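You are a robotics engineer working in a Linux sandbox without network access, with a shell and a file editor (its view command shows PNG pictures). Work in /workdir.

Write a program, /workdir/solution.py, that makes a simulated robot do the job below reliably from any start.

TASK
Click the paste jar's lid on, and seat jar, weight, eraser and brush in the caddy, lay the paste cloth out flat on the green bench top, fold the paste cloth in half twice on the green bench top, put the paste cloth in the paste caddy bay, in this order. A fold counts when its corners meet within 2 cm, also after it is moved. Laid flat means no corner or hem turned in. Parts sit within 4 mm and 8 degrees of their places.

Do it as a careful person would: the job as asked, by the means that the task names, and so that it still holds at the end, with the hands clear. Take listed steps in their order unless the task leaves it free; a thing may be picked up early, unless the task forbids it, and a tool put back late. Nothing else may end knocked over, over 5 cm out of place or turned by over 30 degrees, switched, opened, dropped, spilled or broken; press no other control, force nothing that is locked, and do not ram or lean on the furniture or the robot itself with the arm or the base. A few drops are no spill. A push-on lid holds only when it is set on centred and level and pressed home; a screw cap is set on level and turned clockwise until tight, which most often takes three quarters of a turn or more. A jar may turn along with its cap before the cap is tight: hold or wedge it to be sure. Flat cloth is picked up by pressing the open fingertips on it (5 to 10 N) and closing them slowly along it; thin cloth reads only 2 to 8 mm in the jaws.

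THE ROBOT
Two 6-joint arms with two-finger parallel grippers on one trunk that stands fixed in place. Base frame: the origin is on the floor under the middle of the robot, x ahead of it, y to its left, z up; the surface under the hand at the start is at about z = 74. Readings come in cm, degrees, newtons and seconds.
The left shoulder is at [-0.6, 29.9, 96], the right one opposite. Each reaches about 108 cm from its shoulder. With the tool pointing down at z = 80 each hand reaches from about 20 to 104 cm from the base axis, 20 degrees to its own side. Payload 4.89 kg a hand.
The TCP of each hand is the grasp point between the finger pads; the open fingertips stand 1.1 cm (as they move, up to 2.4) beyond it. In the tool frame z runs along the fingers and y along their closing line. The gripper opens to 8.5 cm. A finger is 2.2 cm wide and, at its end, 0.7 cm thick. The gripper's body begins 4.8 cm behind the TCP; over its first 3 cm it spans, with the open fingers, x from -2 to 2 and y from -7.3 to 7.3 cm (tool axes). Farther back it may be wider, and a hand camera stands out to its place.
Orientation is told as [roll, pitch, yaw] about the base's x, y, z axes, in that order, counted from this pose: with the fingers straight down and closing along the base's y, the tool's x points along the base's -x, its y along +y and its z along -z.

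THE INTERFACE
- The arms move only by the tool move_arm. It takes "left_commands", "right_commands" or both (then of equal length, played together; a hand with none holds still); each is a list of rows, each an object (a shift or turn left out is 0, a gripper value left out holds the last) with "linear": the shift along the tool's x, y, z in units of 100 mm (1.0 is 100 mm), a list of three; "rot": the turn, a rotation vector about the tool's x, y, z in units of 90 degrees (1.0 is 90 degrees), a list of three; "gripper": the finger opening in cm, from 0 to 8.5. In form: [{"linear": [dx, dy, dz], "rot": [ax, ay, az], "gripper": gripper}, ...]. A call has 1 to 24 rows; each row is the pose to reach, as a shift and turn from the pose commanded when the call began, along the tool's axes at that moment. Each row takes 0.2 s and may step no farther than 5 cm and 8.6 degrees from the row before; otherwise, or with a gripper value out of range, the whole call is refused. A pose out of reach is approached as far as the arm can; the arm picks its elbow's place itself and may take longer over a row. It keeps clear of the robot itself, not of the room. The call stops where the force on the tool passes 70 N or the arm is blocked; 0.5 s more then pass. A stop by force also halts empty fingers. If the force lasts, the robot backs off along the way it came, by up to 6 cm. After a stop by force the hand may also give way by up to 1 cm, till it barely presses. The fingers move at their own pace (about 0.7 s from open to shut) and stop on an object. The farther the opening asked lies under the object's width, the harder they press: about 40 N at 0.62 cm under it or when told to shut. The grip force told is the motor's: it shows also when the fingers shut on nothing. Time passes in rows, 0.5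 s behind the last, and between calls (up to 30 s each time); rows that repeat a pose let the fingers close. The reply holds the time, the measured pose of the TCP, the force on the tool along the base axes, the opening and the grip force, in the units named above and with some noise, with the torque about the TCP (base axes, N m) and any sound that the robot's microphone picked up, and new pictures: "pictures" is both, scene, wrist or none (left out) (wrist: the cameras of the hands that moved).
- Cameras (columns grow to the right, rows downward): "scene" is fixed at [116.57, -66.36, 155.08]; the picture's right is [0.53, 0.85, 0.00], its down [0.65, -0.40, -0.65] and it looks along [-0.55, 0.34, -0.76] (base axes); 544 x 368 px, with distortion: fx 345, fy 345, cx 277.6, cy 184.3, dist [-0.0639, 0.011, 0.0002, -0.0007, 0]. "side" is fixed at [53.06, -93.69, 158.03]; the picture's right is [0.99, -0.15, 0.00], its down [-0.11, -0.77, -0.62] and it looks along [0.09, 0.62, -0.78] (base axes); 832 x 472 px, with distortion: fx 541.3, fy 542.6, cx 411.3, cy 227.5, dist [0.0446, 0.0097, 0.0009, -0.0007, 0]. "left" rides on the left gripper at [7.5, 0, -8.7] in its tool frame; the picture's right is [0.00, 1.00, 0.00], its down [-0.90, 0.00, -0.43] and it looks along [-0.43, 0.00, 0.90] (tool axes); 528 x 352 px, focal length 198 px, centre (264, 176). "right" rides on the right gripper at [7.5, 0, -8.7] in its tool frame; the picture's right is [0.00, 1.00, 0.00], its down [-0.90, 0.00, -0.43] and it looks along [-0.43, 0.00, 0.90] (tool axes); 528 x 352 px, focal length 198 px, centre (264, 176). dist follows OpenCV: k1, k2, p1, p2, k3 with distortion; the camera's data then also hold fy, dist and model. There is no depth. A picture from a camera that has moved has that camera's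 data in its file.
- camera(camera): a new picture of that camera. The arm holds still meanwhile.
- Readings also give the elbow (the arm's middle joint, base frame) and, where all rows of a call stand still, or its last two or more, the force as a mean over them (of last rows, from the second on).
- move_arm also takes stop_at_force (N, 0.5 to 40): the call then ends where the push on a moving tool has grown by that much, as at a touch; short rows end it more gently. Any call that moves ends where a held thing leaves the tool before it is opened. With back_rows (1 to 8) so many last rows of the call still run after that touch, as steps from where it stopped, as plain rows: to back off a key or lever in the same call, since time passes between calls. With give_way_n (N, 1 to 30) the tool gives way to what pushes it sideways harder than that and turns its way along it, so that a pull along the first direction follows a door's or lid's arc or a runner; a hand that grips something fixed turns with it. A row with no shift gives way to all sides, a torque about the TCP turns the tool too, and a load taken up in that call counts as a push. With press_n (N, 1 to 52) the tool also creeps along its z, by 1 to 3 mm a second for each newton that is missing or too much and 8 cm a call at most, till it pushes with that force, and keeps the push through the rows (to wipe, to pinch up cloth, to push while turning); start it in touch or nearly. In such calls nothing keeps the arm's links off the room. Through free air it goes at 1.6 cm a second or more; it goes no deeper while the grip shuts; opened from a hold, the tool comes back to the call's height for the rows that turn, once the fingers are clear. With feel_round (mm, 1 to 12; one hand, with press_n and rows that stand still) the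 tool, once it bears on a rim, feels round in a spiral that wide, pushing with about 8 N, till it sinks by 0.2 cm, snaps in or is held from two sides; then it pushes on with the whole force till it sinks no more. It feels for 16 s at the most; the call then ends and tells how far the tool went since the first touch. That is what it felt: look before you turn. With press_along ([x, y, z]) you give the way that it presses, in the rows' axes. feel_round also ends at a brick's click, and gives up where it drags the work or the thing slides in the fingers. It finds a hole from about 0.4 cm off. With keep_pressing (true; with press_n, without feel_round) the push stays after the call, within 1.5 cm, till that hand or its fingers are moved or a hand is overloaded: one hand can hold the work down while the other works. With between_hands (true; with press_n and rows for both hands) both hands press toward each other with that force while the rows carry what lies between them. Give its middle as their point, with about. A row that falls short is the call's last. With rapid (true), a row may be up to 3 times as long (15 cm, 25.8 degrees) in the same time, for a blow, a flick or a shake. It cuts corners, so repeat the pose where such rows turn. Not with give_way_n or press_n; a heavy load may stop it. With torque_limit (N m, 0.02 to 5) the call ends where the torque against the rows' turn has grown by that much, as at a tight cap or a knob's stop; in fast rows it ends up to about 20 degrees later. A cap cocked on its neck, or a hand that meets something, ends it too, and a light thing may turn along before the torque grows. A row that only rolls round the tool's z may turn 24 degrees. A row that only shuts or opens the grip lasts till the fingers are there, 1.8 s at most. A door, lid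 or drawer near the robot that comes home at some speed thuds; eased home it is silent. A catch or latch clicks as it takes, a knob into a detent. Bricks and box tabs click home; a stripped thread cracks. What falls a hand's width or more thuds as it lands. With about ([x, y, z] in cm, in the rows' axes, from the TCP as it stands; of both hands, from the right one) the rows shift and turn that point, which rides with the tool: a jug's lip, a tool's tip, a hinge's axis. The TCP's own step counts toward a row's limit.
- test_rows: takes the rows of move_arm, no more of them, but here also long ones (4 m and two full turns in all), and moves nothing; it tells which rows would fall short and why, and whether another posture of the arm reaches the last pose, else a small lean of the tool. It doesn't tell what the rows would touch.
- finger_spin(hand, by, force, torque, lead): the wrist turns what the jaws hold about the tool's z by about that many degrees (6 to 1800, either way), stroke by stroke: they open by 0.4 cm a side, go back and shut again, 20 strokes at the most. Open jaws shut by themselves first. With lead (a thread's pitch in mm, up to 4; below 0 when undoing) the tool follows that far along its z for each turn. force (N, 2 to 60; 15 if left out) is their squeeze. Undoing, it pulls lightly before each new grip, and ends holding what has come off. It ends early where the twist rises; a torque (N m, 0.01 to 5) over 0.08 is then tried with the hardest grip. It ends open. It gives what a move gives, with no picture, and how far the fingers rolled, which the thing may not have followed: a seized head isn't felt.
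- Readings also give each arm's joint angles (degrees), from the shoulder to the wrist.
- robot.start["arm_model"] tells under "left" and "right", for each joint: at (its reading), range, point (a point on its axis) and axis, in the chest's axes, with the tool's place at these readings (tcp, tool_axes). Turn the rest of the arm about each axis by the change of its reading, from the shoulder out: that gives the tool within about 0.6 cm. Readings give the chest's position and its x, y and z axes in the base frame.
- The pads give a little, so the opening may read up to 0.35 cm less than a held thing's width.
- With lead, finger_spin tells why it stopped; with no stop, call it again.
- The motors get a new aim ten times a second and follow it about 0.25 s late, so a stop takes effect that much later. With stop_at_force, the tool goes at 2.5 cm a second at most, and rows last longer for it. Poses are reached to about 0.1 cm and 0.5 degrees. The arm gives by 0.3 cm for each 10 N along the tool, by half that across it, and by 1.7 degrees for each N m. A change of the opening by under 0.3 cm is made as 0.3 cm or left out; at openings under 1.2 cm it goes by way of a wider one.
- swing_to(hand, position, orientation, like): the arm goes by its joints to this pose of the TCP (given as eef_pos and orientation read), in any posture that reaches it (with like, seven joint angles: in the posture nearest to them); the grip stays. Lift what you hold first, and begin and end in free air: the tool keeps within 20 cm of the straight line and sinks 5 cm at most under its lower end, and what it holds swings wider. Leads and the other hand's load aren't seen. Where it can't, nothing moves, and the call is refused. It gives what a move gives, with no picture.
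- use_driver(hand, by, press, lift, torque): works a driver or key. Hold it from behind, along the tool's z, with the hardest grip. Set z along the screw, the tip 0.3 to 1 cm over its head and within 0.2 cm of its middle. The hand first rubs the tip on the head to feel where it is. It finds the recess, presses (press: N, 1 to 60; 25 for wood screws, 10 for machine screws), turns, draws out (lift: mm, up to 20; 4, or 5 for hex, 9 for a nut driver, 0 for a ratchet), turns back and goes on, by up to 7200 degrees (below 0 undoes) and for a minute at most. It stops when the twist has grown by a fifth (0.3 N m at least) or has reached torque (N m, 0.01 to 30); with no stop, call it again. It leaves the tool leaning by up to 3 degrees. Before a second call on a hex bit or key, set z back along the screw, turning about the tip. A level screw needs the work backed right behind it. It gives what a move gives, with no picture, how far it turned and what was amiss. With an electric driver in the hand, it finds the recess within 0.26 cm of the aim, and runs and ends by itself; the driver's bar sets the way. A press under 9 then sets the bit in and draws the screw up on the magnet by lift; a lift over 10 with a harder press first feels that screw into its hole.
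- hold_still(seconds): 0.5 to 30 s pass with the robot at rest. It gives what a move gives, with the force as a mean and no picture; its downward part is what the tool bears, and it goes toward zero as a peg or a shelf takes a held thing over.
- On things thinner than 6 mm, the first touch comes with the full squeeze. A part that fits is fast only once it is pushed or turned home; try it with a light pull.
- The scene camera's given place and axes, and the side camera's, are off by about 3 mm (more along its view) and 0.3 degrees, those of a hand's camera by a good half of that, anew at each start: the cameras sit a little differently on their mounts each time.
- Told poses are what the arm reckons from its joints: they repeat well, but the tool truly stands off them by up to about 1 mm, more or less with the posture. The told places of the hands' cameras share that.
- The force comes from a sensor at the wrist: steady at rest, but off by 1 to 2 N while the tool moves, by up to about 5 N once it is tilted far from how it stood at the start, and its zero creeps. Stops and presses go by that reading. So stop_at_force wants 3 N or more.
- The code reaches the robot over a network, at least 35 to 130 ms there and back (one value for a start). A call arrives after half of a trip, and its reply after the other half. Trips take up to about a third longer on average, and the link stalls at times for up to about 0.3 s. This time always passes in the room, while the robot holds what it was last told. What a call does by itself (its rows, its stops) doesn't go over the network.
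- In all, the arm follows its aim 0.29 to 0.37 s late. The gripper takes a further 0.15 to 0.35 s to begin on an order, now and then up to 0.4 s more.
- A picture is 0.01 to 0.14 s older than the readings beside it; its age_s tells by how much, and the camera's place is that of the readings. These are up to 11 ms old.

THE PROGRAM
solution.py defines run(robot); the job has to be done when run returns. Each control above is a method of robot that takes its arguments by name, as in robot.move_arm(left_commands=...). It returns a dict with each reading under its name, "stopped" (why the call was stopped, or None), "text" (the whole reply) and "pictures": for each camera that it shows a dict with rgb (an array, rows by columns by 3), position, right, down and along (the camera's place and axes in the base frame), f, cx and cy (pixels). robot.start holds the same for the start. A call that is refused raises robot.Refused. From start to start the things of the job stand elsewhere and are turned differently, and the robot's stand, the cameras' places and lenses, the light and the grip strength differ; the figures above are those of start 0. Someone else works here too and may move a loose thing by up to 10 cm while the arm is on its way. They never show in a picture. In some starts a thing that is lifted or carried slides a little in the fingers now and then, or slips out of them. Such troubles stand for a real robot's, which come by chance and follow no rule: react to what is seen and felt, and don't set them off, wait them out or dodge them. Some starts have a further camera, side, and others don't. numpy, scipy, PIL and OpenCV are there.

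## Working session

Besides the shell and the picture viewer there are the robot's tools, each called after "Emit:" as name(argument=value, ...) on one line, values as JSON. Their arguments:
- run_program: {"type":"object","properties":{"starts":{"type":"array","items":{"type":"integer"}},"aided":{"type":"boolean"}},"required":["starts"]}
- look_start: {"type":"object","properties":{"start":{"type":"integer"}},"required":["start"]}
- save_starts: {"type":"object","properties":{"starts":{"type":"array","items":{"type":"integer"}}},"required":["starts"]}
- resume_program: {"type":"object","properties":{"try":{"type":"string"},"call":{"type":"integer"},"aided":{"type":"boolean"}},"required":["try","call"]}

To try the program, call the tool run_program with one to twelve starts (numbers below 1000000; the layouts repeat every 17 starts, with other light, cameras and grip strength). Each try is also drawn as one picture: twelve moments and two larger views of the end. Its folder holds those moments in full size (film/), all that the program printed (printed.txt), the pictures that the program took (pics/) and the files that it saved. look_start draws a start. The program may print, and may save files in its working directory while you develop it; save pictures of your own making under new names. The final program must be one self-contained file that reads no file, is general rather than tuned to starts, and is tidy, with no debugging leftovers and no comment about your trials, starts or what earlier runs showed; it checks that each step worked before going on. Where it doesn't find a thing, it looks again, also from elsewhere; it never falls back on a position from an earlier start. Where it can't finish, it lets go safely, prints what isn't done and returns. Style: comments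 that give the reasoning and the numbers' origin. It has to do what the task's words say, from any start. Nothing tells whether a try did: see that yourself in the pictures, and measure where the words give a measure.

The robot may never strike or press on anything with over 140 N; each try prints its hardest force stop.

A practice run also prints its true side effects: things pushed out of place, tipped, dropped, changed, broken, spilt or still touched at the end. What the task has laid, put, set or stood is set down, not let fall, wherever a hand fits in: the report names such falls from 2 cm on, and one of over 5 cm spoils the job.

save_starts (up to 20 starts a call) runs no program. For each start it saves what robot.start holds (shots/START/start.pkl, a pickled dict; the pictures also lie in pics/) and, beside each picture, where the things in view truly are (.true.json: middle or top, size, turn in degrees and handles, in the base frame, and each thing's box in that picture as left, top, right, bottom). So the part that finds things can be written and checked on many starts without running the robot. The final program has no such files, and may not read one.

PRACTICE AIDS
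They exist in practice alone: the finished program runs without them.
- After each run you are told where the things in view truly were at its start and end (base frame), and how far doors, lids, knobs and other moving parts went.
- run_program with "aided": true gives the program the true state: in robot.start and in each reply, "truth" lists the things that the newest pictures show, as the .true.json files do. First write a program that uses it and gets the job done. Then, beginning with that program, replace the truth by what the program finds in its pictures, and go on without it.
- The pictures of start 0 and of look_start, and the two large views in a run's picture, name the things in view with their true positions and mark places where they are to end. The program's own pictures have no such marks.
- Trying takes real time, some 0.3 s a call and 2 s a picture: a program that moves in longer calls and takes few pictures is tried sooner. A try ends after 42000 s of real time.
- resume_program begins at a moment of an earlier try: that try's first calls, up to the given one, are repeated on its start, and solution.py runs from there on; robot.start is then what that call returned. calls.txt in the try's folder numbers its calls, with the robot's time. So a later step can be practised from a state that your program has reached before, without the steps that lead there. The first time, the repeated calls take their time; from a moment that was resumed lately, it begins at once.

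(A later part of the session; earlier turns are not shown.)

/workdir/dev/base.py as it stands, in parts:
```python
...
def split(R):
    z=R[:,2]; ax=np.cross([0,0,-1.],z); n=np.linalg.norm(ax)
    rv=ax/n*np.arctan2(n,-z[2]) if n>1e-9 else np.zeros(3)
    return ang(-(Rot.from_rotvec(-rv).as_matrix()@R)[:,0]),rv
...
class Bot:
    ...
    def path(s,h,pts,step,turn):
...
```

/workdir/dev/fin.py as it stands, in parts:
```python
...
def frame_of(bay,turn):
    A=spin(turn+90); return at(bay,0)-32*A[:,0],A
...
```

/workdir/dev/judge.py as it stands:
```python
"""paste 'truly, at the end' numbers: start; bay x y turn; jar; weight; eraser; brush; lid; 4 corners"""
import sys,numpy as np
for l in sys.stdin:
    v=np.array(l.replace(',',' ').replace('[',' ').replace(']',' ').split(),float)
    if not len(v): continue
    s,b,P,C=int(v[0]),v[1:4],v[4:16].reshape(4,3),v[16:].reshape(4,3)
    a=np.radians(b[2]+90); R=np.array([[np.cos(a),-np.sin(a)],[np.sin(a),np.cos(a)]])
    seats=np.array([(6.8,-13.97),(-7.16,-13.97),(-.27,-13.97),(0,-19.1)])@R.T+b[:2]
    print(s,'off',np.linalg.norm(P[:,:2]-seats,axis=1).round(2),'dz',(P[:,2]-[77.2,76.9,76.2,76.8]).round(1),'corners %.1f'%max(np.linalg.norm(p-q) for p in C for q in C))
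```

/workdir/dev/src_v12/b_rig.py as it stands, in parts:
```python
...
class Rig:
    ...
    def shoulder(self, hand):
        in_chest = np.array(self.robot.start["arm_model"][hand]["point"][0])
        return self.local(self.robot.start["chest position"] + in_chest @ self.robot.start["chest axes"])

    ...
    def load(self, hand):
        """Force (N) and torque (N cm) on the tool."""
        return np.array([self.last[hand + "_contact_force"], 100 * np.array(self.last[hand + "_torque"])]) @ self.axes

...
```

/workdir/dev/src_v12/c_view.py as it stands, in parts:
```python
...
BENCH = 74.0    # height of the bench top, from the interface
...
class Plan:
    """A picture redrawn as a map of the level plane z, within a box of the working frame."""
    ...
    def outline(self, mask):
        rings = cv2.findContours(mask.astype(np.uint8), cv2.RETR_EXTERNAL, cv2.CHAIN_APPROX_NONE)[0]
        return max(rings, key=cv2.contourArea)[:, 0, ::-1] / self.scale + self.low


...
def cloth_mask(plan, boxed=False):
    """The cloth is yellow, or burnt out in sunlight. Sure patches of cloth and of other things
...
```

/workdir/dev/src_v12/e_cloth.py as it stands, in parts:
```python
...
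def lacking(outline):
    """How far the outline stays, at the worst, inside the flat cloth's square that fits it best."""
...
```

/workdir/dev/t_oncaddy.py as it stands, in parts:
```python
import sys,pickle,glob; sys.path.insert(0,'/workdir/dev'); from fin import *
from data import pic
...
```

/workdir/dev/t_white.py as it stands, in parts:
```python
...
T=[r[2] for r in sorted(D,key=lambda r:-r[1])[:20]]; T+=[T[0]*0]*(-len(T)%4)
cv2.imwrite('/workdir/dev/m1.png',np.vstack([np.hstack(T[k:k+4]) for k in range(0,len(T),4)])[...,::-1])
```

Emit:
run_program(starts=[502,503,504,505,506,507,508,509,510,511,512,513], aided=false)

```text
start 502: the program ran to its end; ended at 679 s after 444 calls; force stops 0; side effects: none; picture: runs/049_start502/film.png
truly, at the start (base frame, cm): paste jar middle [76.3, -28.4, 76.4], turned -100.0 degrees; brass weight middle [72.1, -13.9, 76.1], turned -80.0 degrees; eraser middle [61.6, -41.5, 75.4], turned -149.0 degrees; paste brush middle [68.0, -26.6, 74.6], turned -38.0 degrees; jar lid middle [50.8, -42.9, 74.6], turned -5.0 degrees; paste cloth middle [69.2, -62.0, 76.1], its own corners [[69.8, -54.3, 74.5], [58.3, -63.8, 74.5], [63.3, -65.2, 78.3], [76.5, -64.0, 74.1]], 35% lying open; green bench top top [62.9, -75.7, 74.0], turned -135.0 degrees; paste caddy bay top [92.0, -35.3, 74.8], turned -135.0 degrees; letter k block middle [54.8, -72.1, 76.0], turned -135.0 degrees; letter m block middle [51.4, -75.4, 76.0], turned -135.0 degrees; letter o block middle [58.2, -75.4, 76.0], turned -135.0 degrees; type spacer middle [48.0, -78.8, 75.8], turned -135.0 degrees; letter r block middle [54.8, -78.8, 76.0], turned -135.0 degrees; drip tray middle [66.2, -58.6, 74.9], turned -139.0 degrees;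 type board middle [54.8, -78.8, 74.6], turned -135.0 degrees; letter e block middle [51.4, -82.2, 76.0], turned -135.0 degrees
truly, at the end (base frame, cm): paste jar middle [87.0, -49.9, 77.2], turned -90.0 degrees; brass weight middle [77.1, -40.0, 76.9], turned -93.0 degrees; eraser middle [82.0, -45.0, 76.2], turned -135.0 degrees; paste brush middle [78.5, -48.7, 76.8], turned -135.0 degrees; jar lid middle [87.0, -49.9, 79.5], turned 31.0 degrees; paste cloth middle [92.9, -35.7, 75.8], its own corners [[92.1, -27.8, 74.9], [93.0, -27.9, 75.0], [94.2, -28.2, 75.1], [94.4, -28.1, 75.3]], 22% lying open; green bench top top [62.9, -75.7, 74.0], turned -135.0 degrees; paste caddy bay top [92.0, -35.3, 74.8], turned -135.0 degrees; type spacer middle [48.0, -78.8, 75.8], turned -135.0 degrees; letter m block middle [51.4, -75.4, 76.0], turned -135.0 degrees; letter e block middle [51.4, -82.2, 76.0], turned -135.0 degrees; letter k block middle [54.8, -72.1, 76.0], turned -135.0 degrees; type chase middle [38.3, -91.1, 75.5], turned -135.0 degrees; letter r block middle [54.8, -78.8, 76.0], turned -135.0 degrees; type board middle [54.8, -78.8, 74.6], turned -135.0 degrees; letter o block middle [58.2, -75.4, 76.0], turned -135.0 degrees
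truly, parts that move: second right window handle turns from 0 (shut) to 90 (open) degrees: 0 at the start, 0 to 0 on the way, 0 at the end

start 503: the program ran to its end; ended at 1147 s after 682 calls; force stops 0; side effects: none; picture: runs/049_start503/film.png
truly, at the start (base frame, cm): paste jar middle [66.9, 55.5, 76.4], turned 16.0 degrees; brass weight middle [72.8, 30.0, 76.1], turned -96.0 degrees; eraser middle [63.0, 14.8, 75.4], turned -52.0 degrees; paste brush middle [62.8, 39.8, 74.6], turned -15.0 degrees; jar lid middle [70.3, 42.2, 74.6], turned -100.0 degrees; paste cloth middle [92.5, 15.0, 76.0], its own corners [[86.8, 21.4, 74.5], [85.4, 6.1, 74.5], [92.4, 7.1, 76.4], [100.4, 20.2, 74.1]], 37% lying open; green bench top top [98.0, 1.0, 74.0], turned -90.0 degrees; paste caddy bay top [90.0, 50.1, 74.8], turned -90.0 degrees; second right window handle middle [63.6, 77.8, 117.7], turned to 0.0 degrees (shut 0.0, open 90.0)
truly, at the end (base frame, cm): paste jar middle [96.8, 36.2, 77.2], turned -18.0 degrees; brass weight middle [82.8, 36.2, 76.9], turned -100.0 degrees; eraser middle [89.8, 36.2, 76.2], turned -90.0 degrees; paste brush middle [90.1, 31.0, 76.8], turned -90.0 degrees; jar lid middle [96.8, 36.2, 79.5], turned -131.0 degrees; paste cloth middle [90.4, 50.1, 75.6], its own corners [[84.3, 55.3, 75.3], [85.6, 56.2, 75.1], [85.7, 56.3, 74.9], [85.0, 55.8, 75.6]], 24% lying open; green bench top top [98.0, 1.0, 74.0], turned -90.0 degrees; paste caddy bay top [90.0, 50.1, 74.8], turned -90.0 degrees
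truly, parts that move: second right window handle turns from 0 (shut) to 90 (open) degrees: 0 at the start, 0 to 0 on the way, 0 at the end

start 504: the program ran to its end; ended at 533 s after 325 calls; force stops 0; side effects: none; picture: runs/049_start504/film.png
truly, at the start (base frame, cm): paste jar middle [78.1, 46.5, 76.4], turned 8.0 degrees; brass weight middle [77.4, 13.6, 76.1], turned -84.0 degrees; eraser middle [78.0, 54.3, 75.4], turned 62.0 degrees; paste brush middle [72.6, 29.0, 74.6], turned 178.0 degrees; jar lid middle [79.2, 28.6, 74.6], turned -168.0 degrees; paste cloth middle [97.9, 9.7, 75.9], its own corners [[92.8, 16.7, 74.5], [91.2, 1.0, 74.5], [97.6, 1.7, 77.3], [104.6, 14.0, 74.1]], 37% lying open; green bench top top [103.0, -4.0, 74.0], turned -90.0 degrees; paste caddy bay top [95.0, 45.1, 74.8], turned -90.0 degrees; second right window handle middle [68.6, 72.8, 117.7], turned to 0.0 degrees (shut 0.0, open 90.0)
truly, at the end (base frame, cm): paste jar middle [101.7, 31.1, 77.2], turned -44.0 degrees; brass weight middle [87.8, 31.1, 76.9], turned -91.0 degrees; eraser middle [94.6, 31.1, 76.2], turned 90.0 degrees; paste brush middle [95.0, 25.9, 76.8], turned -91.0 degrees; jar lid middle [101.7, 31.1, 79.5], turned 144.0 degrees; paste cloth middle [96.4, 44.7, 75.5], its own corners [[90.5, 50.8, 74.9], [90.6, 50.8, 75.1], [90.3, 50.6, 75.1], [90.9, 50.6, 75.6]], 27% lying open; green bench top top [103.0, -4.0, 74.0], turned -90.0 degrees; paste caddy bay top [95.0, 45.1, 74.8], turned -90.0 degrees
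truly, parts that move: second right window handle turns from 0 (shut) to 90 (open) degrees: 0 at the start, 0 to 0 on the way, 0 at the end

start 505: the program ran to its end; ended at 523 s after 327 calls; force stops 0; side effects: none; picture: runs/049_start505/film.png
truly, at the start (base frame, cm): paste jar middle [51.1, -40.9, 76.4], turned -26.0 degrees; brass weight middle [60.2, -32.2, 76.1], turned 35.0 degrees; eraser middle [62.9, -41.2, 75.4], turned 179.0 degrees; paste brush middle [78.3, -19.6, 74.6], turned -8.0 degrees; jar lid middle [72.9, -31.5, 74.6], turned 154.0 degrees; paste cloth middle [65.8, -65.5, 75.9], its own corners [[66.1, -57.5, 74.5], [54.5, -67.2, 74.5], [59.7, -70.9, 76.0], [72.8, -68.0, 75.5]], 38% lying open; green bench top top [59.4, -79.2, 74.0], turned -135.0 degrees; paste caddy bay top [88.5, -38.8, 74.8], turned -135.0 degrees; letter k block middle [51.3, -75.6, 76.0], turned -135.0 degrees; drip tray middle [62.6, -63.9, 74.9], turned -133.0 degrees; letter m block middle [47.9, -79.0, 76.0], turned -135.0 degrees; letter o block middle [54.7, -79.0, 76.0], turned -135.0 degrees; type spacer middle [44.5, -82.4, 75.8], turned -135.0 degrees; letter r block middle [51.3, -82.4, 76.0], turned -135.0 degrees; type board middle [51.3, -82.4, 74.6], turned -135.0 degrees; letter e block middle [47.9, -85.8, 76.0], turned -135.0 degrees
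truly, at the end (base frame, cm): paste jar middle [83.5, -53.5, 77.2], turned -19.0 degrees; brass weight middle [73.5, -43.6, 76.9], turned 33.0 degrees; eraser middle [78.3, -48.4, 76.2], turned -135.0 degrees; paste brush middle [75.0, -52.4, 76.8], turned -135.0 degrees; jar lid middle [83.5, -53.5, 79.5], turned 177.0 degrees; paste cloth middle [88.7, -39.3, 75.7], its own corners [[89.7, -31.7, 74.9], [89.6, -31.0, 75.3], [88.8, -30.8, 75.1], [89.4, -31.3, 75.0]], 26% lying open; green bench top top [59.4, -79.2, 74.0], turned -135.0 degrees; paste caddy bay top [88.5, -38.8, 74.8], turned -135.0 degrees; type spacer middle [44.5, -82.4, 75.8], turned -135.0 degrees; letter m block middle [47.9, -79.0, 76.0], turned -135.0 degrees; letter e block middle [47.9, -85.8, 76.0], turned -135.0 degrees; letter k block middle [51.3, -75.6, 76.0], turned -135.0 degrees; type chase middle [34.7, -94.7, 75.5], turned -135.0 degrees; letter r block middle [51.3, -82.4, 76.0], turned -135.0 degrees; type board middle [51.3, -82.4, 74.6], turned -135.0 degrees; letter o block middle [54.7, -79.0, 76.0], turned -135.0 degrees

start 506: the program ran to its end; ended at 633 s after 409 calls; force stops 0; side effects: none; picture: runs/049_start506/film.png
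truly, at the start (base frame, cm): paste jar middle [80.0, -23.2, 76.4], turned 95.0 degrees; brass weight middle [85.5, -15.2, 76.1], turned 151.0 degrees; eraser middle [62.9, -43.8, 75.4], turned 127.0 degrees; paste brush middle [63.9, -27.1, 74.6], turned -82.0 degrees; jar lid middle [53.7, -48.5, 74.6], turned 41.0 degrees; paste cloth middle [73.3, -58.7, 75.9], its own corners [[73.5, -51.1, 74.5], [61.7, -60.0, 74.5], [67.6, -64.3, 76.8], [81.4, -61.6, 74.5]], 39% lying open; green bench top top [66.5, -72.1, 74.0], turned -135.0 degrees; paste caddy bay top [95.5, -31.7, 74.8], turned -135.0 degrees; letter m block middle [54.9, -71.9, 76.0], turned -135.0 degrees; letter k block middle [58.3, -68.5, 76.0], turned -135.0 degrees; type spacer middle [51.5, -75.3, 75.8], turned -135.0 degrees; letter r block middle [58.3, -75.3, 76.0], turned -135.0 degrees; letter o block middle [61.7, -71.9, 76.0], turned -135.0 degrees; letter e block middle [54.9, -78.7, 76.0], turned -135.0 degrees; type board middle [58.3, -75.3, 74.6], turned -135.0 degrees; letter t block middle [58.3, -82.1, 76.0], turned -135.0 degrees
truly, at the end (base frame, cm): paste jar middle [90.6, -46.5, 77.2], turned 92.0 degrees; brass weight middle [80.7, -36.6, 76.9], turned -7.0 degrees; eraser middle [85.5, -41.4, 76.2], turned -135.0 degrees; paste brush middle [82.1, -45.1, 76.8], turned -135.0 degrees; jar lid middle [90.6, -46.5, 79.5], turned 82.0 degrees; paste cloth middle [95.9, -32.4, 75.7], its own corners [[96.2, -24.6, 74.9], [96.5, -24.4, 75.3], [96.0, -24.5, 75.2], [96.4, -24.2, 75.0]], 25% lying open; green bench top top [66.5, -72.1, 74.0], turned -135.0 degrees; paste caddy bay top [95.5, -31.8, 74.8], turned -135.0 degrees; type spacer middle [51.5, -75.3, 75.8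], turned -135.0 degrees; letter m block middle [54.9, -71.9, 76.0], turned -135.0 degrees; letter e block middle [54.9, -78.7, 76.0], turned -135.0 degrees; type chase middle [41.8, -87.6, 75.5], turned -135.0 degrees; letter k block middle [58.3, -68.5, 76.0], turned -135.0 degrees; letter r block middle [58.3, -75.3, 76.0], turned -135.0 degrees; type board middle [58.3, -75.3, 74.6], turned -135.0 degrees; letter o block middle [61.7, -71.9, 76.0], turned -135.0 degrees
truly, parts that move: second right window handle turns from 0 (shut) to 90 (open) degrees: 0 at the start, 0 to 0 on the way, 0 at the end; second right window sash turns from 0 (shut) to 80 (open) degrees: 0 at the start, 0 to 0 on the way, 0 at the end

start 507: the program ran to its end; ended at 494 s after 316 calls; force stops 0; side effects: none; picture: runs/049_start507/film.png
truly, at the start (base frame, cm): paste jar middle [58.2, -46.9, 76.4], turned -7.0 degrees; brass weight middle [62.4, -30.0, 76.1], turned 18.0 degrees; eraser middle [66.0, -37.4, 75.4], turned -73.0 degrees; paste brush middle [81.1, -20.5, 74.6], turned 120.0 degrees; jar lid middle [71.3, -19.4, 74.6], turned 39.0 degrees; paste cloth middle [64.8, -65.1, 76.0], its own corners [[61.7, -59.6, 74.5], [53.5, -66.4, 74.5], [59.9, -73.1, 74.5], [73.9, -66.6, 74.5]], 39% lying open; green bench top top [59.4, -79.2, 74.0], turned -135.0 degrees; paste caddy bay top [88.5, -38.8, 74.8], turned -135.0 degrees; letter k block middle [51.3, -75.6, 76.0], turned -135.0 degrees; letter m block middle [47.9, -79.0, 76.0], turned -135.0 degrees; type spacer middle [44.5, -82.4, 75.8], turned -135.0 degrees; drip tray middle [64.0, -65.6, 74.9], turned -134.0 degrees
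truly, at the end (base frame, cm): paste jar middle [83.5, -53.5, 77.2], turned -1.0 degrees; brass weight middle [73.5, -43.7, 76.9], turned 16.0 degrees; eraser middle [78.4, -48.5, 76.2], turned -135.0 degrees; paste brush middle [74.9, -52.3, 76.8], turned -135.0 degrees; jar lid middle [83.5, -53.5, 79.5], turned 43.0 degrees; paste cloth middle [88.7, -39.8, 75.8], its own corners [[89.2, -31.6, 74.9], [89.8, -31.9, 75.5], [89.5, -31.9, 75.4], [89.3, -32.9, 75.0]], 24% lying open; green bench top top [59.4, -79.2, 74.0], turned -135.0 degrees; paste caddy bay top [88.5, -38.8, 74.8], turned -135.0 degrees; type spacer middle [44.5, -82.4, 75.8], turned -135.0 degrees; letter m block middle [47.9, -79.0, 76.0], turned -135.0 degrees; letter e block middle [47.9, -85.8, 76.0], turned -135.0 degrees; letter k block middle [51.3, -75.6, 76.0], turned -135.0 degrees; type chase middle [34.7, -94.7, 75.5], turned -135.0 degrees; letter r block middle [51.3, -82.4, 76.0], turned -135.0 degrees; type board middle [51.3, -82.4, 74.6], turned -135.0 degrees; letter o block middle [54.7, -79.0, 76.0], turned -135.0 degrees
truly, parts that move: second right window handle turns from 0 (shut) to 90 (open) degrees: 0 at the start, 0 to 0 on the way, 0 at the end

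start 508: the program ran to its end; ended at 756 s after 441 calls; force stops 0; side effects: none; picture: runs/049_start508/film.png
truly, at the start (base frame, cm): paste jar middle [66.3, 44.8, 76.4], turned -174.0 degrees; brass weight middle [78.0, 15.2, 76.1], turned -62.0 degrees; eraser middle [71.7, -2.8, 75.4], turned 136.0 degrees; paste brush middle [61.9, 27.6, 74.6], turned -2.0 degrees; jar lid middle [69.9, 22.4, 74.6], turned 123.0 degrees; paste cloth middle [91.8, 5.2, 75.8], its own corners [[84.5, 9.8, 74.8], [80.9, -1.9, 74.1], [96.3, -4.4, 75.3], [100.3, 7.9, 74.5]], 46% lying open; green bench top top [98.0, -9.0, 74.0], turned -90.0 degrees; paste caddy bay top [90.0, 40.1, 74.8], turned -90.0 degrees; second right window handle middle [63.6, 67.8, 117.7], turned to 0.0 degrees (shut 0.0, open 90.0); letter m block middle [89.7, -17.0, 76.0], turned -90.0 degrees; letter k block middle [89.7, -12.2, 76.0], turned -90.0 degrees; type spacer middle [89.7, -21.8, 75.8], turned -90.0 degrees
truly, at the end (base frame, cm): paste jar middle [96.8, 26.3, 77.2], turned 162.0 degrees; brass weight middle [82.9, 26.2, 76.9], turned -90.0 degrees; eraser middle [89.7, 26.2, 76.2], turned 90.0 degrees; paste brush middle [90.1, 21.0, 76.8], turned -90.0 degrees; jar lid middle [96.8, 26.3, 79.5], turned 101.0 degrees; paste cloth middle [90.9, 39.2, 75.7], its own corners [[85.2, 46.0, 74.9], [86.1, 45.7, 75.1], [85.4, 44.6, 75.4], [86.4, 45.6, 75.2]], 24% lying open; green bench top top [98.0, -9.0, 74.0], turned -90.0 degrees; paste caddy bay top [90.0, 40.1, 74.8], turned -90.0 degrees; second right window handle middle [63.6, 67.8, 117.7], turned to 0.0 degrees (shut 0.0, open 90.0)
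truly, parts that move: second right window handle turns from 0 (shut) to 90 (open) degrees: 0 at the start, 0 to 0 on the way, 0 at the end

start 509: the program ran to its end; ended at 521 s after 345 calls; force stops 0; side effects: none; picture: runs/049_start509/film.png
truly, at the start (base frame, cm): paste jar middle [90.1, -8.5, 76.4], turned -155.0 degrees; brass weight middle [58.4, -33.6, 76.1], turned -109.0 degrees; eraser middle [82.1, -23.3, 75.4], turned -100.0 degrees; paste brush middle [52.9, -46.3, 74.6], turned -68.0 degrees; jar lid middle [66.1, -27.9, 74.6], turned -102.0 degrees; paste cloth middle [73.7, -58.9, 75.8], its own corners [[73.4, -51.1, 74.5], [61.7, -60.1, 74.5], [75.1, -71.2, 77.0], [81.1, -61.4, 74.1]], 44% lying open; green bench top top [66.5, -72.1, 74.0], turned -135.0 degrees; paste caddy bay top [95.5, -31.7, 74.8], turned -135.0 degrees; letter k block middle [58.3, -68.5, 76.0], turned -135.0 degrees; second right window handle middle [96.4, 6.6, 117.7], turned to 0.0 degrees (shut 0.0, open 90.0); drip tray middle [68.9, -55.4, 74.9], turned -133.0 degrees; letter m block middle [54.9, -71.9, 76.0], turned -135.0 degrees
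truly, at the end (base frame, cm): paste jar middle [90.5, -46.4, 77.2], turned -172.0 degrees; brass weight middle [80.7, -36.5, 76.9], turned -105.0 degrees; eraser middle [85.4, -41.3, 76.2], turned -135.0 degrees; paste brush middle [82.0, -45.2, 76.8], turned -135.0 degrees; jar lid middle [90.5, -46.4, 79.5], turned -98.0 degrees; paste cloth middle [96.5, -32.4, 75.8], its own corners [[96.2, -24.2, 75.1], [96.1, -24.4, 75.3], [97.8, -25.2, 75.1], [96.9, -24.9, 75.3]], 23% lying open; green bench top top [66.5, -72.1, 74.0], turned -135.0 degrees; paste caddy bay top [95.5, -31.7, 74.8], turned -135.0 degrees; type spacer middle [51.5, -75.3, 75.8], turned -135.0 degrees; letter m block middle [54.9, -71.9, 76.0], turned -135.0 degrees; letter e block middle [54.9, -78.7, 76.0], turned -135.0 degrees; letter k block middle [58.3, -68.5, 76.0], turned -135.0 degrees; type chase middle [41.8, -87.6, 75.5], turned -135.0 degrees; letter r block middle [58.3, -75.3, 76.0], turned -135.0 degrees; type board middle [58.3, -75.3, 74.6], turned -135.0 degrees; letter o block middle [61.7, -71.9, 76.0], turned -135.0 degrees
truly, parts that move: second right window handle turns from 0 (shut) to 90 (open) degrees: 0 at the start, 0 to 0 on the way, 0 at the end

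start 510: the program ran to its end; ended at 521 s after 314 calls; force stops 0; side effects: none; picture: runs/049_start510/film.png
truly, at the start (base frame, cm): paste jar middle [76.4, -13.6, 76.4], turned 132.0 degrees; brass weight middle [75.6, -24.3, 76.1], turned -46.0 degrees; eraser middle [51.8, -52.8, 75.4], turned -99.0 degrees; paste brush middle [63.8, -26.1, 74.6], turned 152.0 degrees; jar lid middle [72.1, -30.5, 74.6], turned 140.0 degrees; paste cloth middle [65.7, -66.0, 75.9], its own corners [[66.5, -56.8, 74.5], [54.5, -67.3, 74.5], [59.5, -71.2, 76.0], [73.5, -69.7, 74.1]], 38% lying open; green bench top top [59.4, -79.2, 74.0], turned -135.0 degrees; paste caddy bay top [88.5, -38.8, 74.8], turned -135.0 degrees; second right window handle middle [89.4, -0.5, 117.7], turned to 0.0 degrees (shut 0.0, open 90.0); drip tray middle [62.7, -63.1, 74.9], turned -133.0 degrees; letter k block middle [51.3, -75.6, 76.0], turned -135.0 degrees; letter m block middle [47.9, -79.0, 76.0], turned -135.0 degrees; letter o block middle [54.7, -79.0, 76.0], turned -135.0 degrees; type spacer middle [44.5, -82.4, 75.8], turned -135.0 degrees; letter r block middle [51.3, -82.4, 76.0], turned -135.0 degrees; type board middle [51.3, -82.4, 74.6], turned -135.0 degrees
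truly, at the end (base frame, cm): paste jar middle [83.5, -53.5, 77.2], turned 108.0 degrees; brass weight middle [73.6, -43.5, 76.9], turned -47.0 degrees; eraser middle [78.4, -48.4, 76.2], turned -135.0 degrees; paste brush middle [75.1, -52.3, 76.8], turned -135.0 degrees; jar lid middle [83.5, -53.5, 79.5], turned 126.0 degrees; paste cloth middle [88.5, -39.9, 75.4], its own corners [[89.5, -31.7, 75.1], [89.6, -31.5, 74.9], [89.2, -31.7, 75.5], [89.8, -31.6, 75.2]], 27% lying open; green bench top top [59.4, -79.2, 74.0], turned -135.0 degrees; paste caddy bay top [88.5, -38.8, 74.8], turned -135.0 degrees; type spacer middle [44.5, -82.4, 75.8], turned -135.0 degrees; letter m block middle [47.9, -79.0, 76.0], turned -135.0 degrees; letter k block middle [51.3, -75.6, 76.0], turned -135.0 degrees; letter e block middle [47.9, -85.8, 76.0], turned -135.0 degrees; letter r block middle [51.3, -82.4, 76.0], turned -135.0 degrees; type chase middle [34.7, -94.7, 75.5], turned -135.0 degrees; type board middle [51.3, -82.4, 74.6], turned -135.0 degrees; letter o block middle [54.7, -79.0, 76.0], turned -135.0 degrees
truly, parts that move: second right window handle turns from 0 (shut) to 90 (open) degrees: 0 at the start, 0 to 0 on the way, 0 at the end

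start 511: the program ran to its end; ended at 570 s after 368 calls; force stops 0; side effects: none; picture: runs/049_start511/film.png
truly, at the start (base frame, cm): paste jar middle [73.3, 22.2, 76.4], turned -110.0 degrees; brass weight middle [73.2, 1.2, 76.1], turned 59.0 degrees; eraser middle [66.6, 31.8, 75.4], turned 1.0 degrees; paste brush middle [72.5, 45.3, 74.6], turned 152.0 degrees; jar lid middle [69.0, 12.6, 74.6], turned -31.0 degrees; paste cloth middle [92.9, 4.8, 76.0], its own corners [[87.1, 11.6, 74.5], [86.0, -3.9, 74.5], [94.3, -4.8, 76.6], [101.4, 8.6, 74.1]], 38% lying open; green bench top top [98.0, -9.0, 74.0], turned -90.0 degrees; paste caddy bay top [90.0, 40.1, 74.8], turned -90.0 degrees; second right window handle middle [63.6, 67.8, 117.7], turned to 0.0 degrees (shut 0.0, open 90.0)
truly, at the end (base frame, cm): paste jar middle [96.7, 26.1, 77.2], turned -119.0 degrees; brass weight middle [82.8, 26.1, 76.9], turned 62.0 degrees; eraser middle [89.8, 26.1, 76.2], turned -90.0 degrees; paste brush middle [90.2, 21.0, 76.8], turned -90.0 degrees; jar lid middle [96.7, 26.1, 79.5], turned -42.0 degrees; paste cloth middle [91.4, 39.8, 75.5], its own corners [[85.1, 45.5, 75.2], [86.0, 45.9, 75.0], [85.7, 45.8, 74.9], [85.4, 45.7, 75.5]], 26% lying open; green bench top top [98.0, -9.0, 74.0], turned -90.0 degrees; paste caddy bay top [90.0, 40.1, 74.8], turned -90.0 degrees; second right window handle middle [63.6, 67.8, 117.7], turned to 0.0 degrees (shut 0.0, open 90.0)
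truly, parts that move: second right window handle turns from 0 (shut) to 90 (open) degrees: 0 at the start, 0 to 0 on the way, 0 at the end

start 512: the program ran to its end; ended at 555 s after 342 calls; force stops 0; side effects: none; picture: runs/049_start512/film.png
truly, at the start (base frame, cm): paste jar middle [70.4, 33.2, 76.4], turned 74.0 degrees; brass weight middle [73.6, 20.4, 76.1], turned -116.0 degrees; eraser middle [73.8, 8.6, 75.4], turned -140.0 degrees; paste brush middle [61.3, 33.9, 74.6], turned 166.0 degrees; jar lid middle [64.5, 14.3, 74.6], turned -54.0 degrees; paste cloth middle [93.3, 5.0, 76.0], its own corners [[87.9, 10.7, 74.5], [85.6, -3.8, 74.5], [96.3, -4.8, 76.4], [101.0, 9.2, 75.8]], 42% lying open; green bench top top [98.0, -9.0, 74.0], turned -90.0 degrees; paste caddy bay top [90.0, 40.1, 74.8], turned -90.0 degrees; second right window handle middle [63.6, 67.8, 117.7], turned to 0.0 degrees (shut 0.0, open 90.0)
truly, at the end (base frame, cm): paste jar middle [96.8, 26.1, 77.2], turned 63.0 degrees; brass weight middle [82.9, 26.1, 76.9], turned -128.0 degrees; eraser middle [89.7, 26.1, 76.2], turned -90.0 degrees; paste brush middle [90.0, 20.9, 76.8], turned -91.0 degrees; jar lid middle [96.8, 26.1, 79.5], turned -59.0 degrees; paste cloth middle [90.5, 39.1, 75.4], its own corners [[85.4, 45.5, 75.4], [86.0, 46.1, 75.3], [85.5, 46.0, 75.1], [85.3, 46.0, 75.0]], 26% lying open; green bench top top [98.0, -9.0, 74.0], turned -90.0 degrees; paste caddy bay top [90.0, 40.1, 74.8], turned -90.0 degrees; second right window handle middle [63.6, 67.8, 117.7], turned to 0.0 degrees (shut 0.0, open 90.0)
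truly, parts that move: second right window handle turns from 0 (shut) to 90 (open) degrees: 0 at the start, 0 to 0 on the way, 0 at the end

start 513: the program ran to its end; ended at 761 s after 473 calls; force stops 0; side effects: none; picture: runs/049_start513/film.png
truly, at the start (base frame, cm): paste jar middle [69.4, 43.6, 76.4], turned 100.0 degrees; brass weight middle [69.9, -3.1, 76.1], turned 171.0 degrees; eraser middle [72.0, 3.1, 75.4], turned 69.0 degrees; paste brush middle [65.0, 25.6, 74.6], turned 170.0 degrees; jar lid middle [71.8, 15.3, 74.6], turned 179.0 degrees; paste cloth middle [93.0, 5.3, 76.0], its own corners [[87.6, 11.1, 74.5], [85.9, -3.8, 74.5], [92.6, -2.6, 76.9], [100.4, 8.8, 74.4]], 38% lying open; green bench top top [98.0, -9.0, 74.0], turned -90.0 degrees; paste caddy bay top [90.0, 40.1, 74.8], turned -90.0 degrees; second right window handle middle [63.6, 67.8, 117.7], turned to 0.0 degrees (shut 0.0, open 90.0)
truly, at the end (base frame, cm): paste jar middle [96.9, 26.2, 77.2], turned 78.0 degrees; brass weight middle [82.8, 26.2, 76.9], turned 6.0 degrees; eraser middle [89.7, 26.2, 76.2], turned 90.0 degrees; paste brush middle [90.2, 21.0, 76.8], turned -90.0 degrees; jar lid middle [96.9, 26.2, 79.5], turned 174.0 degrees; paste cloth middle [91.1, 40.0, 75.4], its own corners [[85.2, 45.8, 74.9], [85.3, 46.1, 75.0], [86.0, 46.3, 75.4], [86.0, 46.0, 75.5]], 27% lying open; green bench top top [98.0, -9.0, 74.0], turned -90.0 degrees; paste caddy bay top [90.1, 40.1, 74.8], turned -90.0 degrees; second right window handle middle [63.6, 67.8, 117.7], turned to 0.0 degrees (shut 0.0, open 90.0)
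truly, parts that move: second right window handle turns from 0 (shut) to 90 (open) degrees: 0 at the start, 0 to 0 on the way, 0 at the end
```

```bash
cd /workdir && cmp solution.py dev/final_v12.py && cat > dev/run049.txt <<'E'
502 92.0 -35.3 -135 87.0 -49.9 77.2 77.1 -40.0 76.9 82.0 -45.0 76.2 78.5 -48.7 76.8 92.1 -27.8 74.9 93.0 -27.9 75.0 94.2 -28.2 75.1 94.4 -28.1 75.3
503 90.0 50.1 -90 96.8 36.2 77.2 82.8 36.2 76.9 89.8 36.2 76.2 90.1 31.0 76.8 84.3 55.3 75.3 85.6 56.2 75.1 85.7 56.3 74.9 85.0 55.8 75.6
504 95.0 45.1 -90 101.7 31.1 77.2 87.8 31.1 76.9 94.6 31.1 76.2 95.0 25.9 76.8 90.5 50.8 74.9 90.6 50.8 75.1 90.3 50.6 75.1 90.9 50.6 75.6
505 88.5 -38.8 -135 83.5 -53.5 77.2 73.5 -43.6 76.9 78.3 -48.4 76.2 75.0 -52.4 76.8 89.7 -31.7 74.9 89.6 -31.0 75.3 88.8 -30.8 75.1 89.4 -31.3 75.0
506 95.5 -31.8 -135 90.6 -46.5 77.2 80.7 -36.6 76.9 85.5 -41.4 76.2 82.1 -45.1 76.8 96.2 -24.6 74.9 96.5 -24.4 75.3 96.0 -24.5 75.2 96.4 -24.2 75.0
507 88.5 -38.8 -135 83.5 -53.5 77.2 73.5 -43.7 76.9 78.4 -48.5 76.2 74.9 -52.3 76.8 89.2 -31.6 74.9 89.8 -31.9 75.5 89.5 -31.9 75.4 89.3 -32.9 75.0
508 90.0 40.1 -90 96.8 26.3 77.2 82.9 26.2 76.9 89.7 26.2 76.2 90.1 21.0 76.8 85.2 46.0 74.9 86.1 45.7 75.1 85.4 44.6 75.4 86.4 45.6 75.2
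509 95.5 -31.7 -135 90.5 -46.4 77.2 80.7 -36.5 76.9 85.4 -41.3 76.2 82.0 -45.2 76.8 96.2 -24.2 75.1 96.1 -24.4 75.3 97.8 -25.2 75.1 96.9 -24.9 75.3
510 88.5 -38.8 -135 83.5 -53.5 77.2 73.6 -43.5 76.9 78.4 -48.4 76.2 75.1 -52.3 76.8 89.5 -31.7 75.1 89.6 -31.5 74.9 89.2 -31.7 75.5 89.8 -31.6 75.2
511 90.0 40.1 -90 96.7 26.1 77.2 82.8 26.1 76.9 89.8 26.1 76.2 90.2 21.0 76.8 85.1 45.5 75.2 86.0 45.9 75.0 85.7 45.8 74.9 85.4 45.7 75.5
512 90.0 40.1 -90 96.8 26.1 77.2 82.9 26.1 76.9 89.7 26.1 76.2 90.0 20.9 76.8 85.4 45.5 75.4 86.0 46.1 75.3 85.5 46.0 75.1 85.3 46.0 75.0
513 90.1 40.1 -90 96.9 26.2 77.2 82.8 26.2 76.9 89.7 26.2 76.2 90.2 21.0 76.8 85.2 45.8 74.9 85.3 46.1 75.0 86.0 46.3 75.4 86.0 46.0 75.5
E
python3 dev/judge.py < dev/run049.txt; for s in 502 503 509; do cat runs/049_start$s/printed.txt; ls runs/049_start$s/pics/*.png | tail -16 | sed 's/.*\///' | tr '\n' ' '; echo; done; head -3 runs/049_start502/calls.txt; grep -c . runs/049_start*/printed.txt
```

```text
502 off [0.11 0.12 0.07 0.11] dz [0. 0. 0. 0.] corners 2.4
503 off [0.07 0.08 0.1  0.1 ] dz [0. 0. 0. 0.] corners 1.8
504 off [0.1  0.05 0.13 0.1 ] dz [0. 0. 0. 0.] corners 0.8
505 off [0.07 0.06 0.16 0.09] dz [0. 0. 0. 0.] corners 1.3
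506 off [0.17 0.14 0.11 0.23] dz [0. 0. 0. 0.] corners 0.5
507 off [0.07 0.1  0.03 0.09] dz [0. 0. 0. 0.] corners 1.3
508 off [0.17 0.09 0.08 0.1 ] dz [0. 0. 0. 0.] corners 1.5
509 off [0.07 0.14 0.09 0.01] dz [0. 0. 0. 0.] corners 1.9
510 off [0.07 0.12 0.09 0.11] dz [0. 0. 0. 0.] corners 0.7
511 off [0.1  0.05 0.08 0.2 ] dz [0. 0. 0. 0.] corners 1.0
512 off [0.03 0.07 0.04 0.1 ] dz [0. 0. 0. 0.] corners 0.9
513 off [0.07 0.16 0.15 0.1 ] dz [0. 0. 0. 0.] corners 1.1
429_right.png 430_right.png 445_right.png 446_right.png 454_right.png 455_right.png 463_right.png 464_right.png 476_right.png 477_right.png 479_right.png 480_right.png 489_right.png 490_right.png 492_right.png 493_right.png 
642_right.png 643_right.png 651_left.png 660_left.png 673_left.png 681_left.png 689_left.png 705_left.png 713_left.png 726_left.png 728_left.png 729_left.png 737_left.png 738_left.png 740_left.png 741_left.png 
303_right.png 311_right.png 312_right.png 325_right.png 326_right.png 340_right.png 341_right.png 350_right.png 351_right.png 359_right.png 371_right.png 373_right.png 374_right.png 385_right.png 386_right.png 388_right.png 
1 0.1 s camera
2 0.2 s camera
3 1.4 s camera
runs/049_start502/printed.txt:0
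runs/049_start503/printed.txt:0
runs/049_start504/printed.txt:0
runs/049_start505/printed.txt:0
runs/049_start506/printed.txt:0
runs/049_start507/printed.txt:0
runs/049_start508/printed.txt:0
runs/049_start509/printed.txt:0
runs/049_start510/printed.txt:0
runs/049_start511/printed.txt:0
runs/049_start512/printed.txt:0
runs/049_start513/printed.txt:0
```

```bash
cd /workdir && cat > dev/t_flat049.py <<'E'
import sys; sys.path.insert(0,'/workdir/dev'); from fin import *
run=sys.argv[1]; T=[]
for l in open('/workdir/dev/run%s.txt'%run):
    v=l.split(); s=v[0]; fr=frame_of((float(v[1]),float(v[2])),float(v[3])); best=None
    for f in sorted(glob.glob('/workdir/runs/%s_start%s/pics/*_[lr]*t.png'%(run,s)))[::-1][:45]:
        q=load(f,fr)
        if q['position'][2]<100 or abs(q['position'][1]+35)>10: continue
        plan=Plan(q,(-5,-55),(33,-15),BENCH+0.2)
        try: m=cloth_mask(plan); o=plan.outline(m)
        except Exception: continue
        if m.sum()/25>600 and o[:,0].min()>0.9: best=(f,plan,o); break
    f,plan,o=best; im=cv2.resize(np.uint8(plan.rgb.clip(0,255))[::-1,::-1],(280,266))
    cv2.putText(im,'%s %s lack %.1f'%(s,f.split('/')[-1][:3],lacking(o)),(3,14),0,0.5,(255,0,255),1); T.append(im)
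cv2.imwrite('/workdir/dev/m1.png',np.vstack([np.hstack(T[k:k+4]) for k in range(0,len(T),4)])[...,::-1])
E
python3 dev/t_flat049.py 049
```

```text
(no output)
```

View /workdir/dev/m1.png

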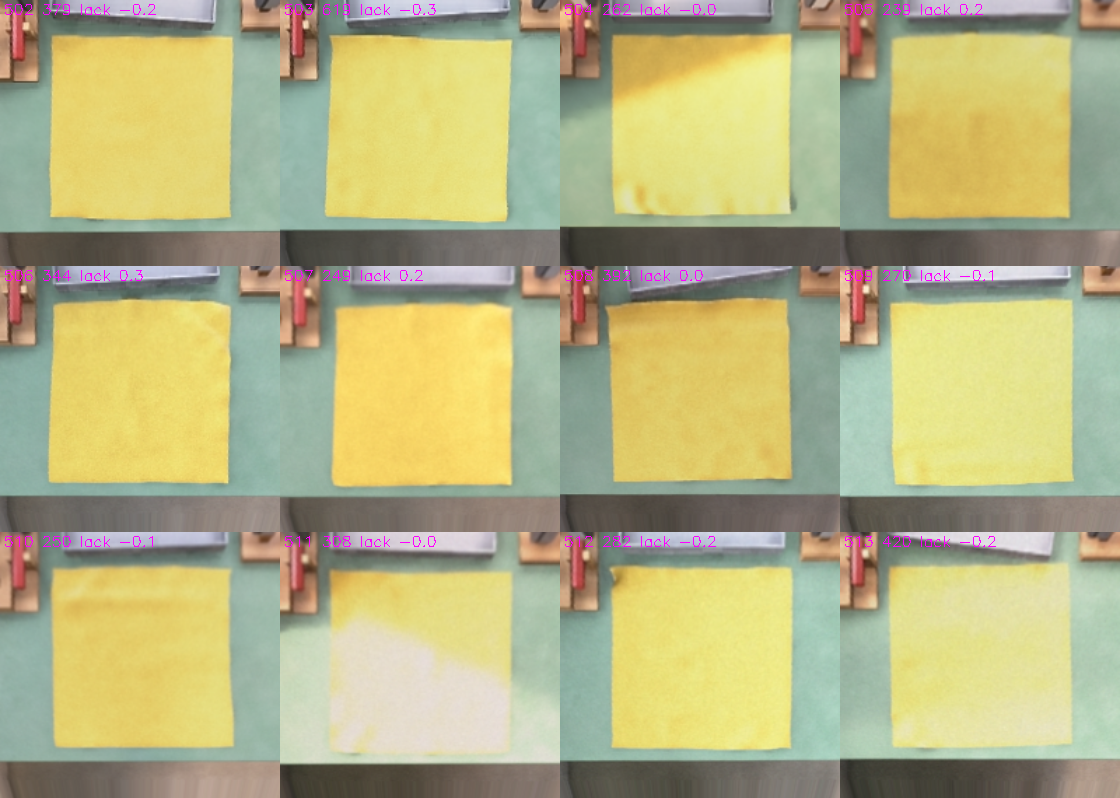

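```bash
cd /workdir && cmp solution.py dev/final_v12.py && echo same && python3 dev/lint.py; wc -l solution.py; ls runs | tail -3; grep -nE "open\(|pickle|truth|imwrite|imread|np\.load|np\.save" solution.py; python3 dev/judge.py < dev/run049.txt
```

```text
same
unused is_blue {'light'}
attrs? set()
1821 solution.py
049_start511
049_start512
049_start513
502 off [0.11 0.12 0.07 0.11] dz [0. 0. 0. 0.] corners 2.4
503 off [0.07 0.08 0.1  0.1 ] dz [0. 0. 0. 0.] corners 1.8
504 off [0.1  0.05 0.13 0.1 ] dz [0. 0. 0. 0.] corners 0.8
505 off [0.07 0.06 0.16 0.09] dz [0. 0. 0. 0.] corners 1.3
506 off [0.17 0.14 0.11 0.23] dz [0. 0. 0. 0.] corners 0.5
507 off [0.07 0.1  0.03 0.09] dz [0. 0. 0. 0.] corners 1.3
508 off [0.17 0.09 0.08 0.1 ] dz [0. 0. 0. 0.] corners 1.5
509 off [0.07 0.14 0.09 0.01] dz [0. 0. 0. 0.] corners 1.9
510 off [0.07 0.12 0.09 0.11] dz [0. 0. 0. 0.] corners 0.7
511 off [0.1  0.05 0.08 0.2 ] dz [0. 0. 0. 0.] corners 1.0
512 off [0.03 0.07 0.04 0.1 ] dz [0. 0. 0. 0.] corners 0.9
513 off [0.07 0.16 0.15 0.1 ] dz [0. 0. 0. 0.] corners 1.1
```

```bash
cd /workdir && grep -n -B1 -A6 "def is_blue" solution.py; grep -n "is_blue" solution.py; grep -nE "^def is_" solution.py
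```

```text
681-
682:def is_blue(red, blue, light):
683-    """Where blue is at the sensor's limit, the lack of red has to tell."""
684-    return (blue > 0.3 + np.clip(red, -0.15, 0)) & (red < 0.25)
685-
686-
687-LID = Part("lid", np.concatenate([ring(2.6, 1.15), ring(2.6, 0, foot=True)]), 1.2, is_blue, 5.2, 0.2)
688-OPEN_JAR = Part("jar", np.concatenate([ring(2.4, 4.8), ring(2.5, 0.1, foot=True)]), 4.8,
682:def is_blue(red, blue, light):
687:LID = Part("lid", np.concatenate([ring(2.6, 1.15), ring(2.6, 0, foot=True)]), 1.2, is_blue, 5.2, 0.2)
691:JAR = Part("jar", np.concatenate([ring(2.6, 5.25), ring(2.5, 0.1, foot=True)]), 5.3, is_blue,
682:def is_blue(red, blue, light):
```

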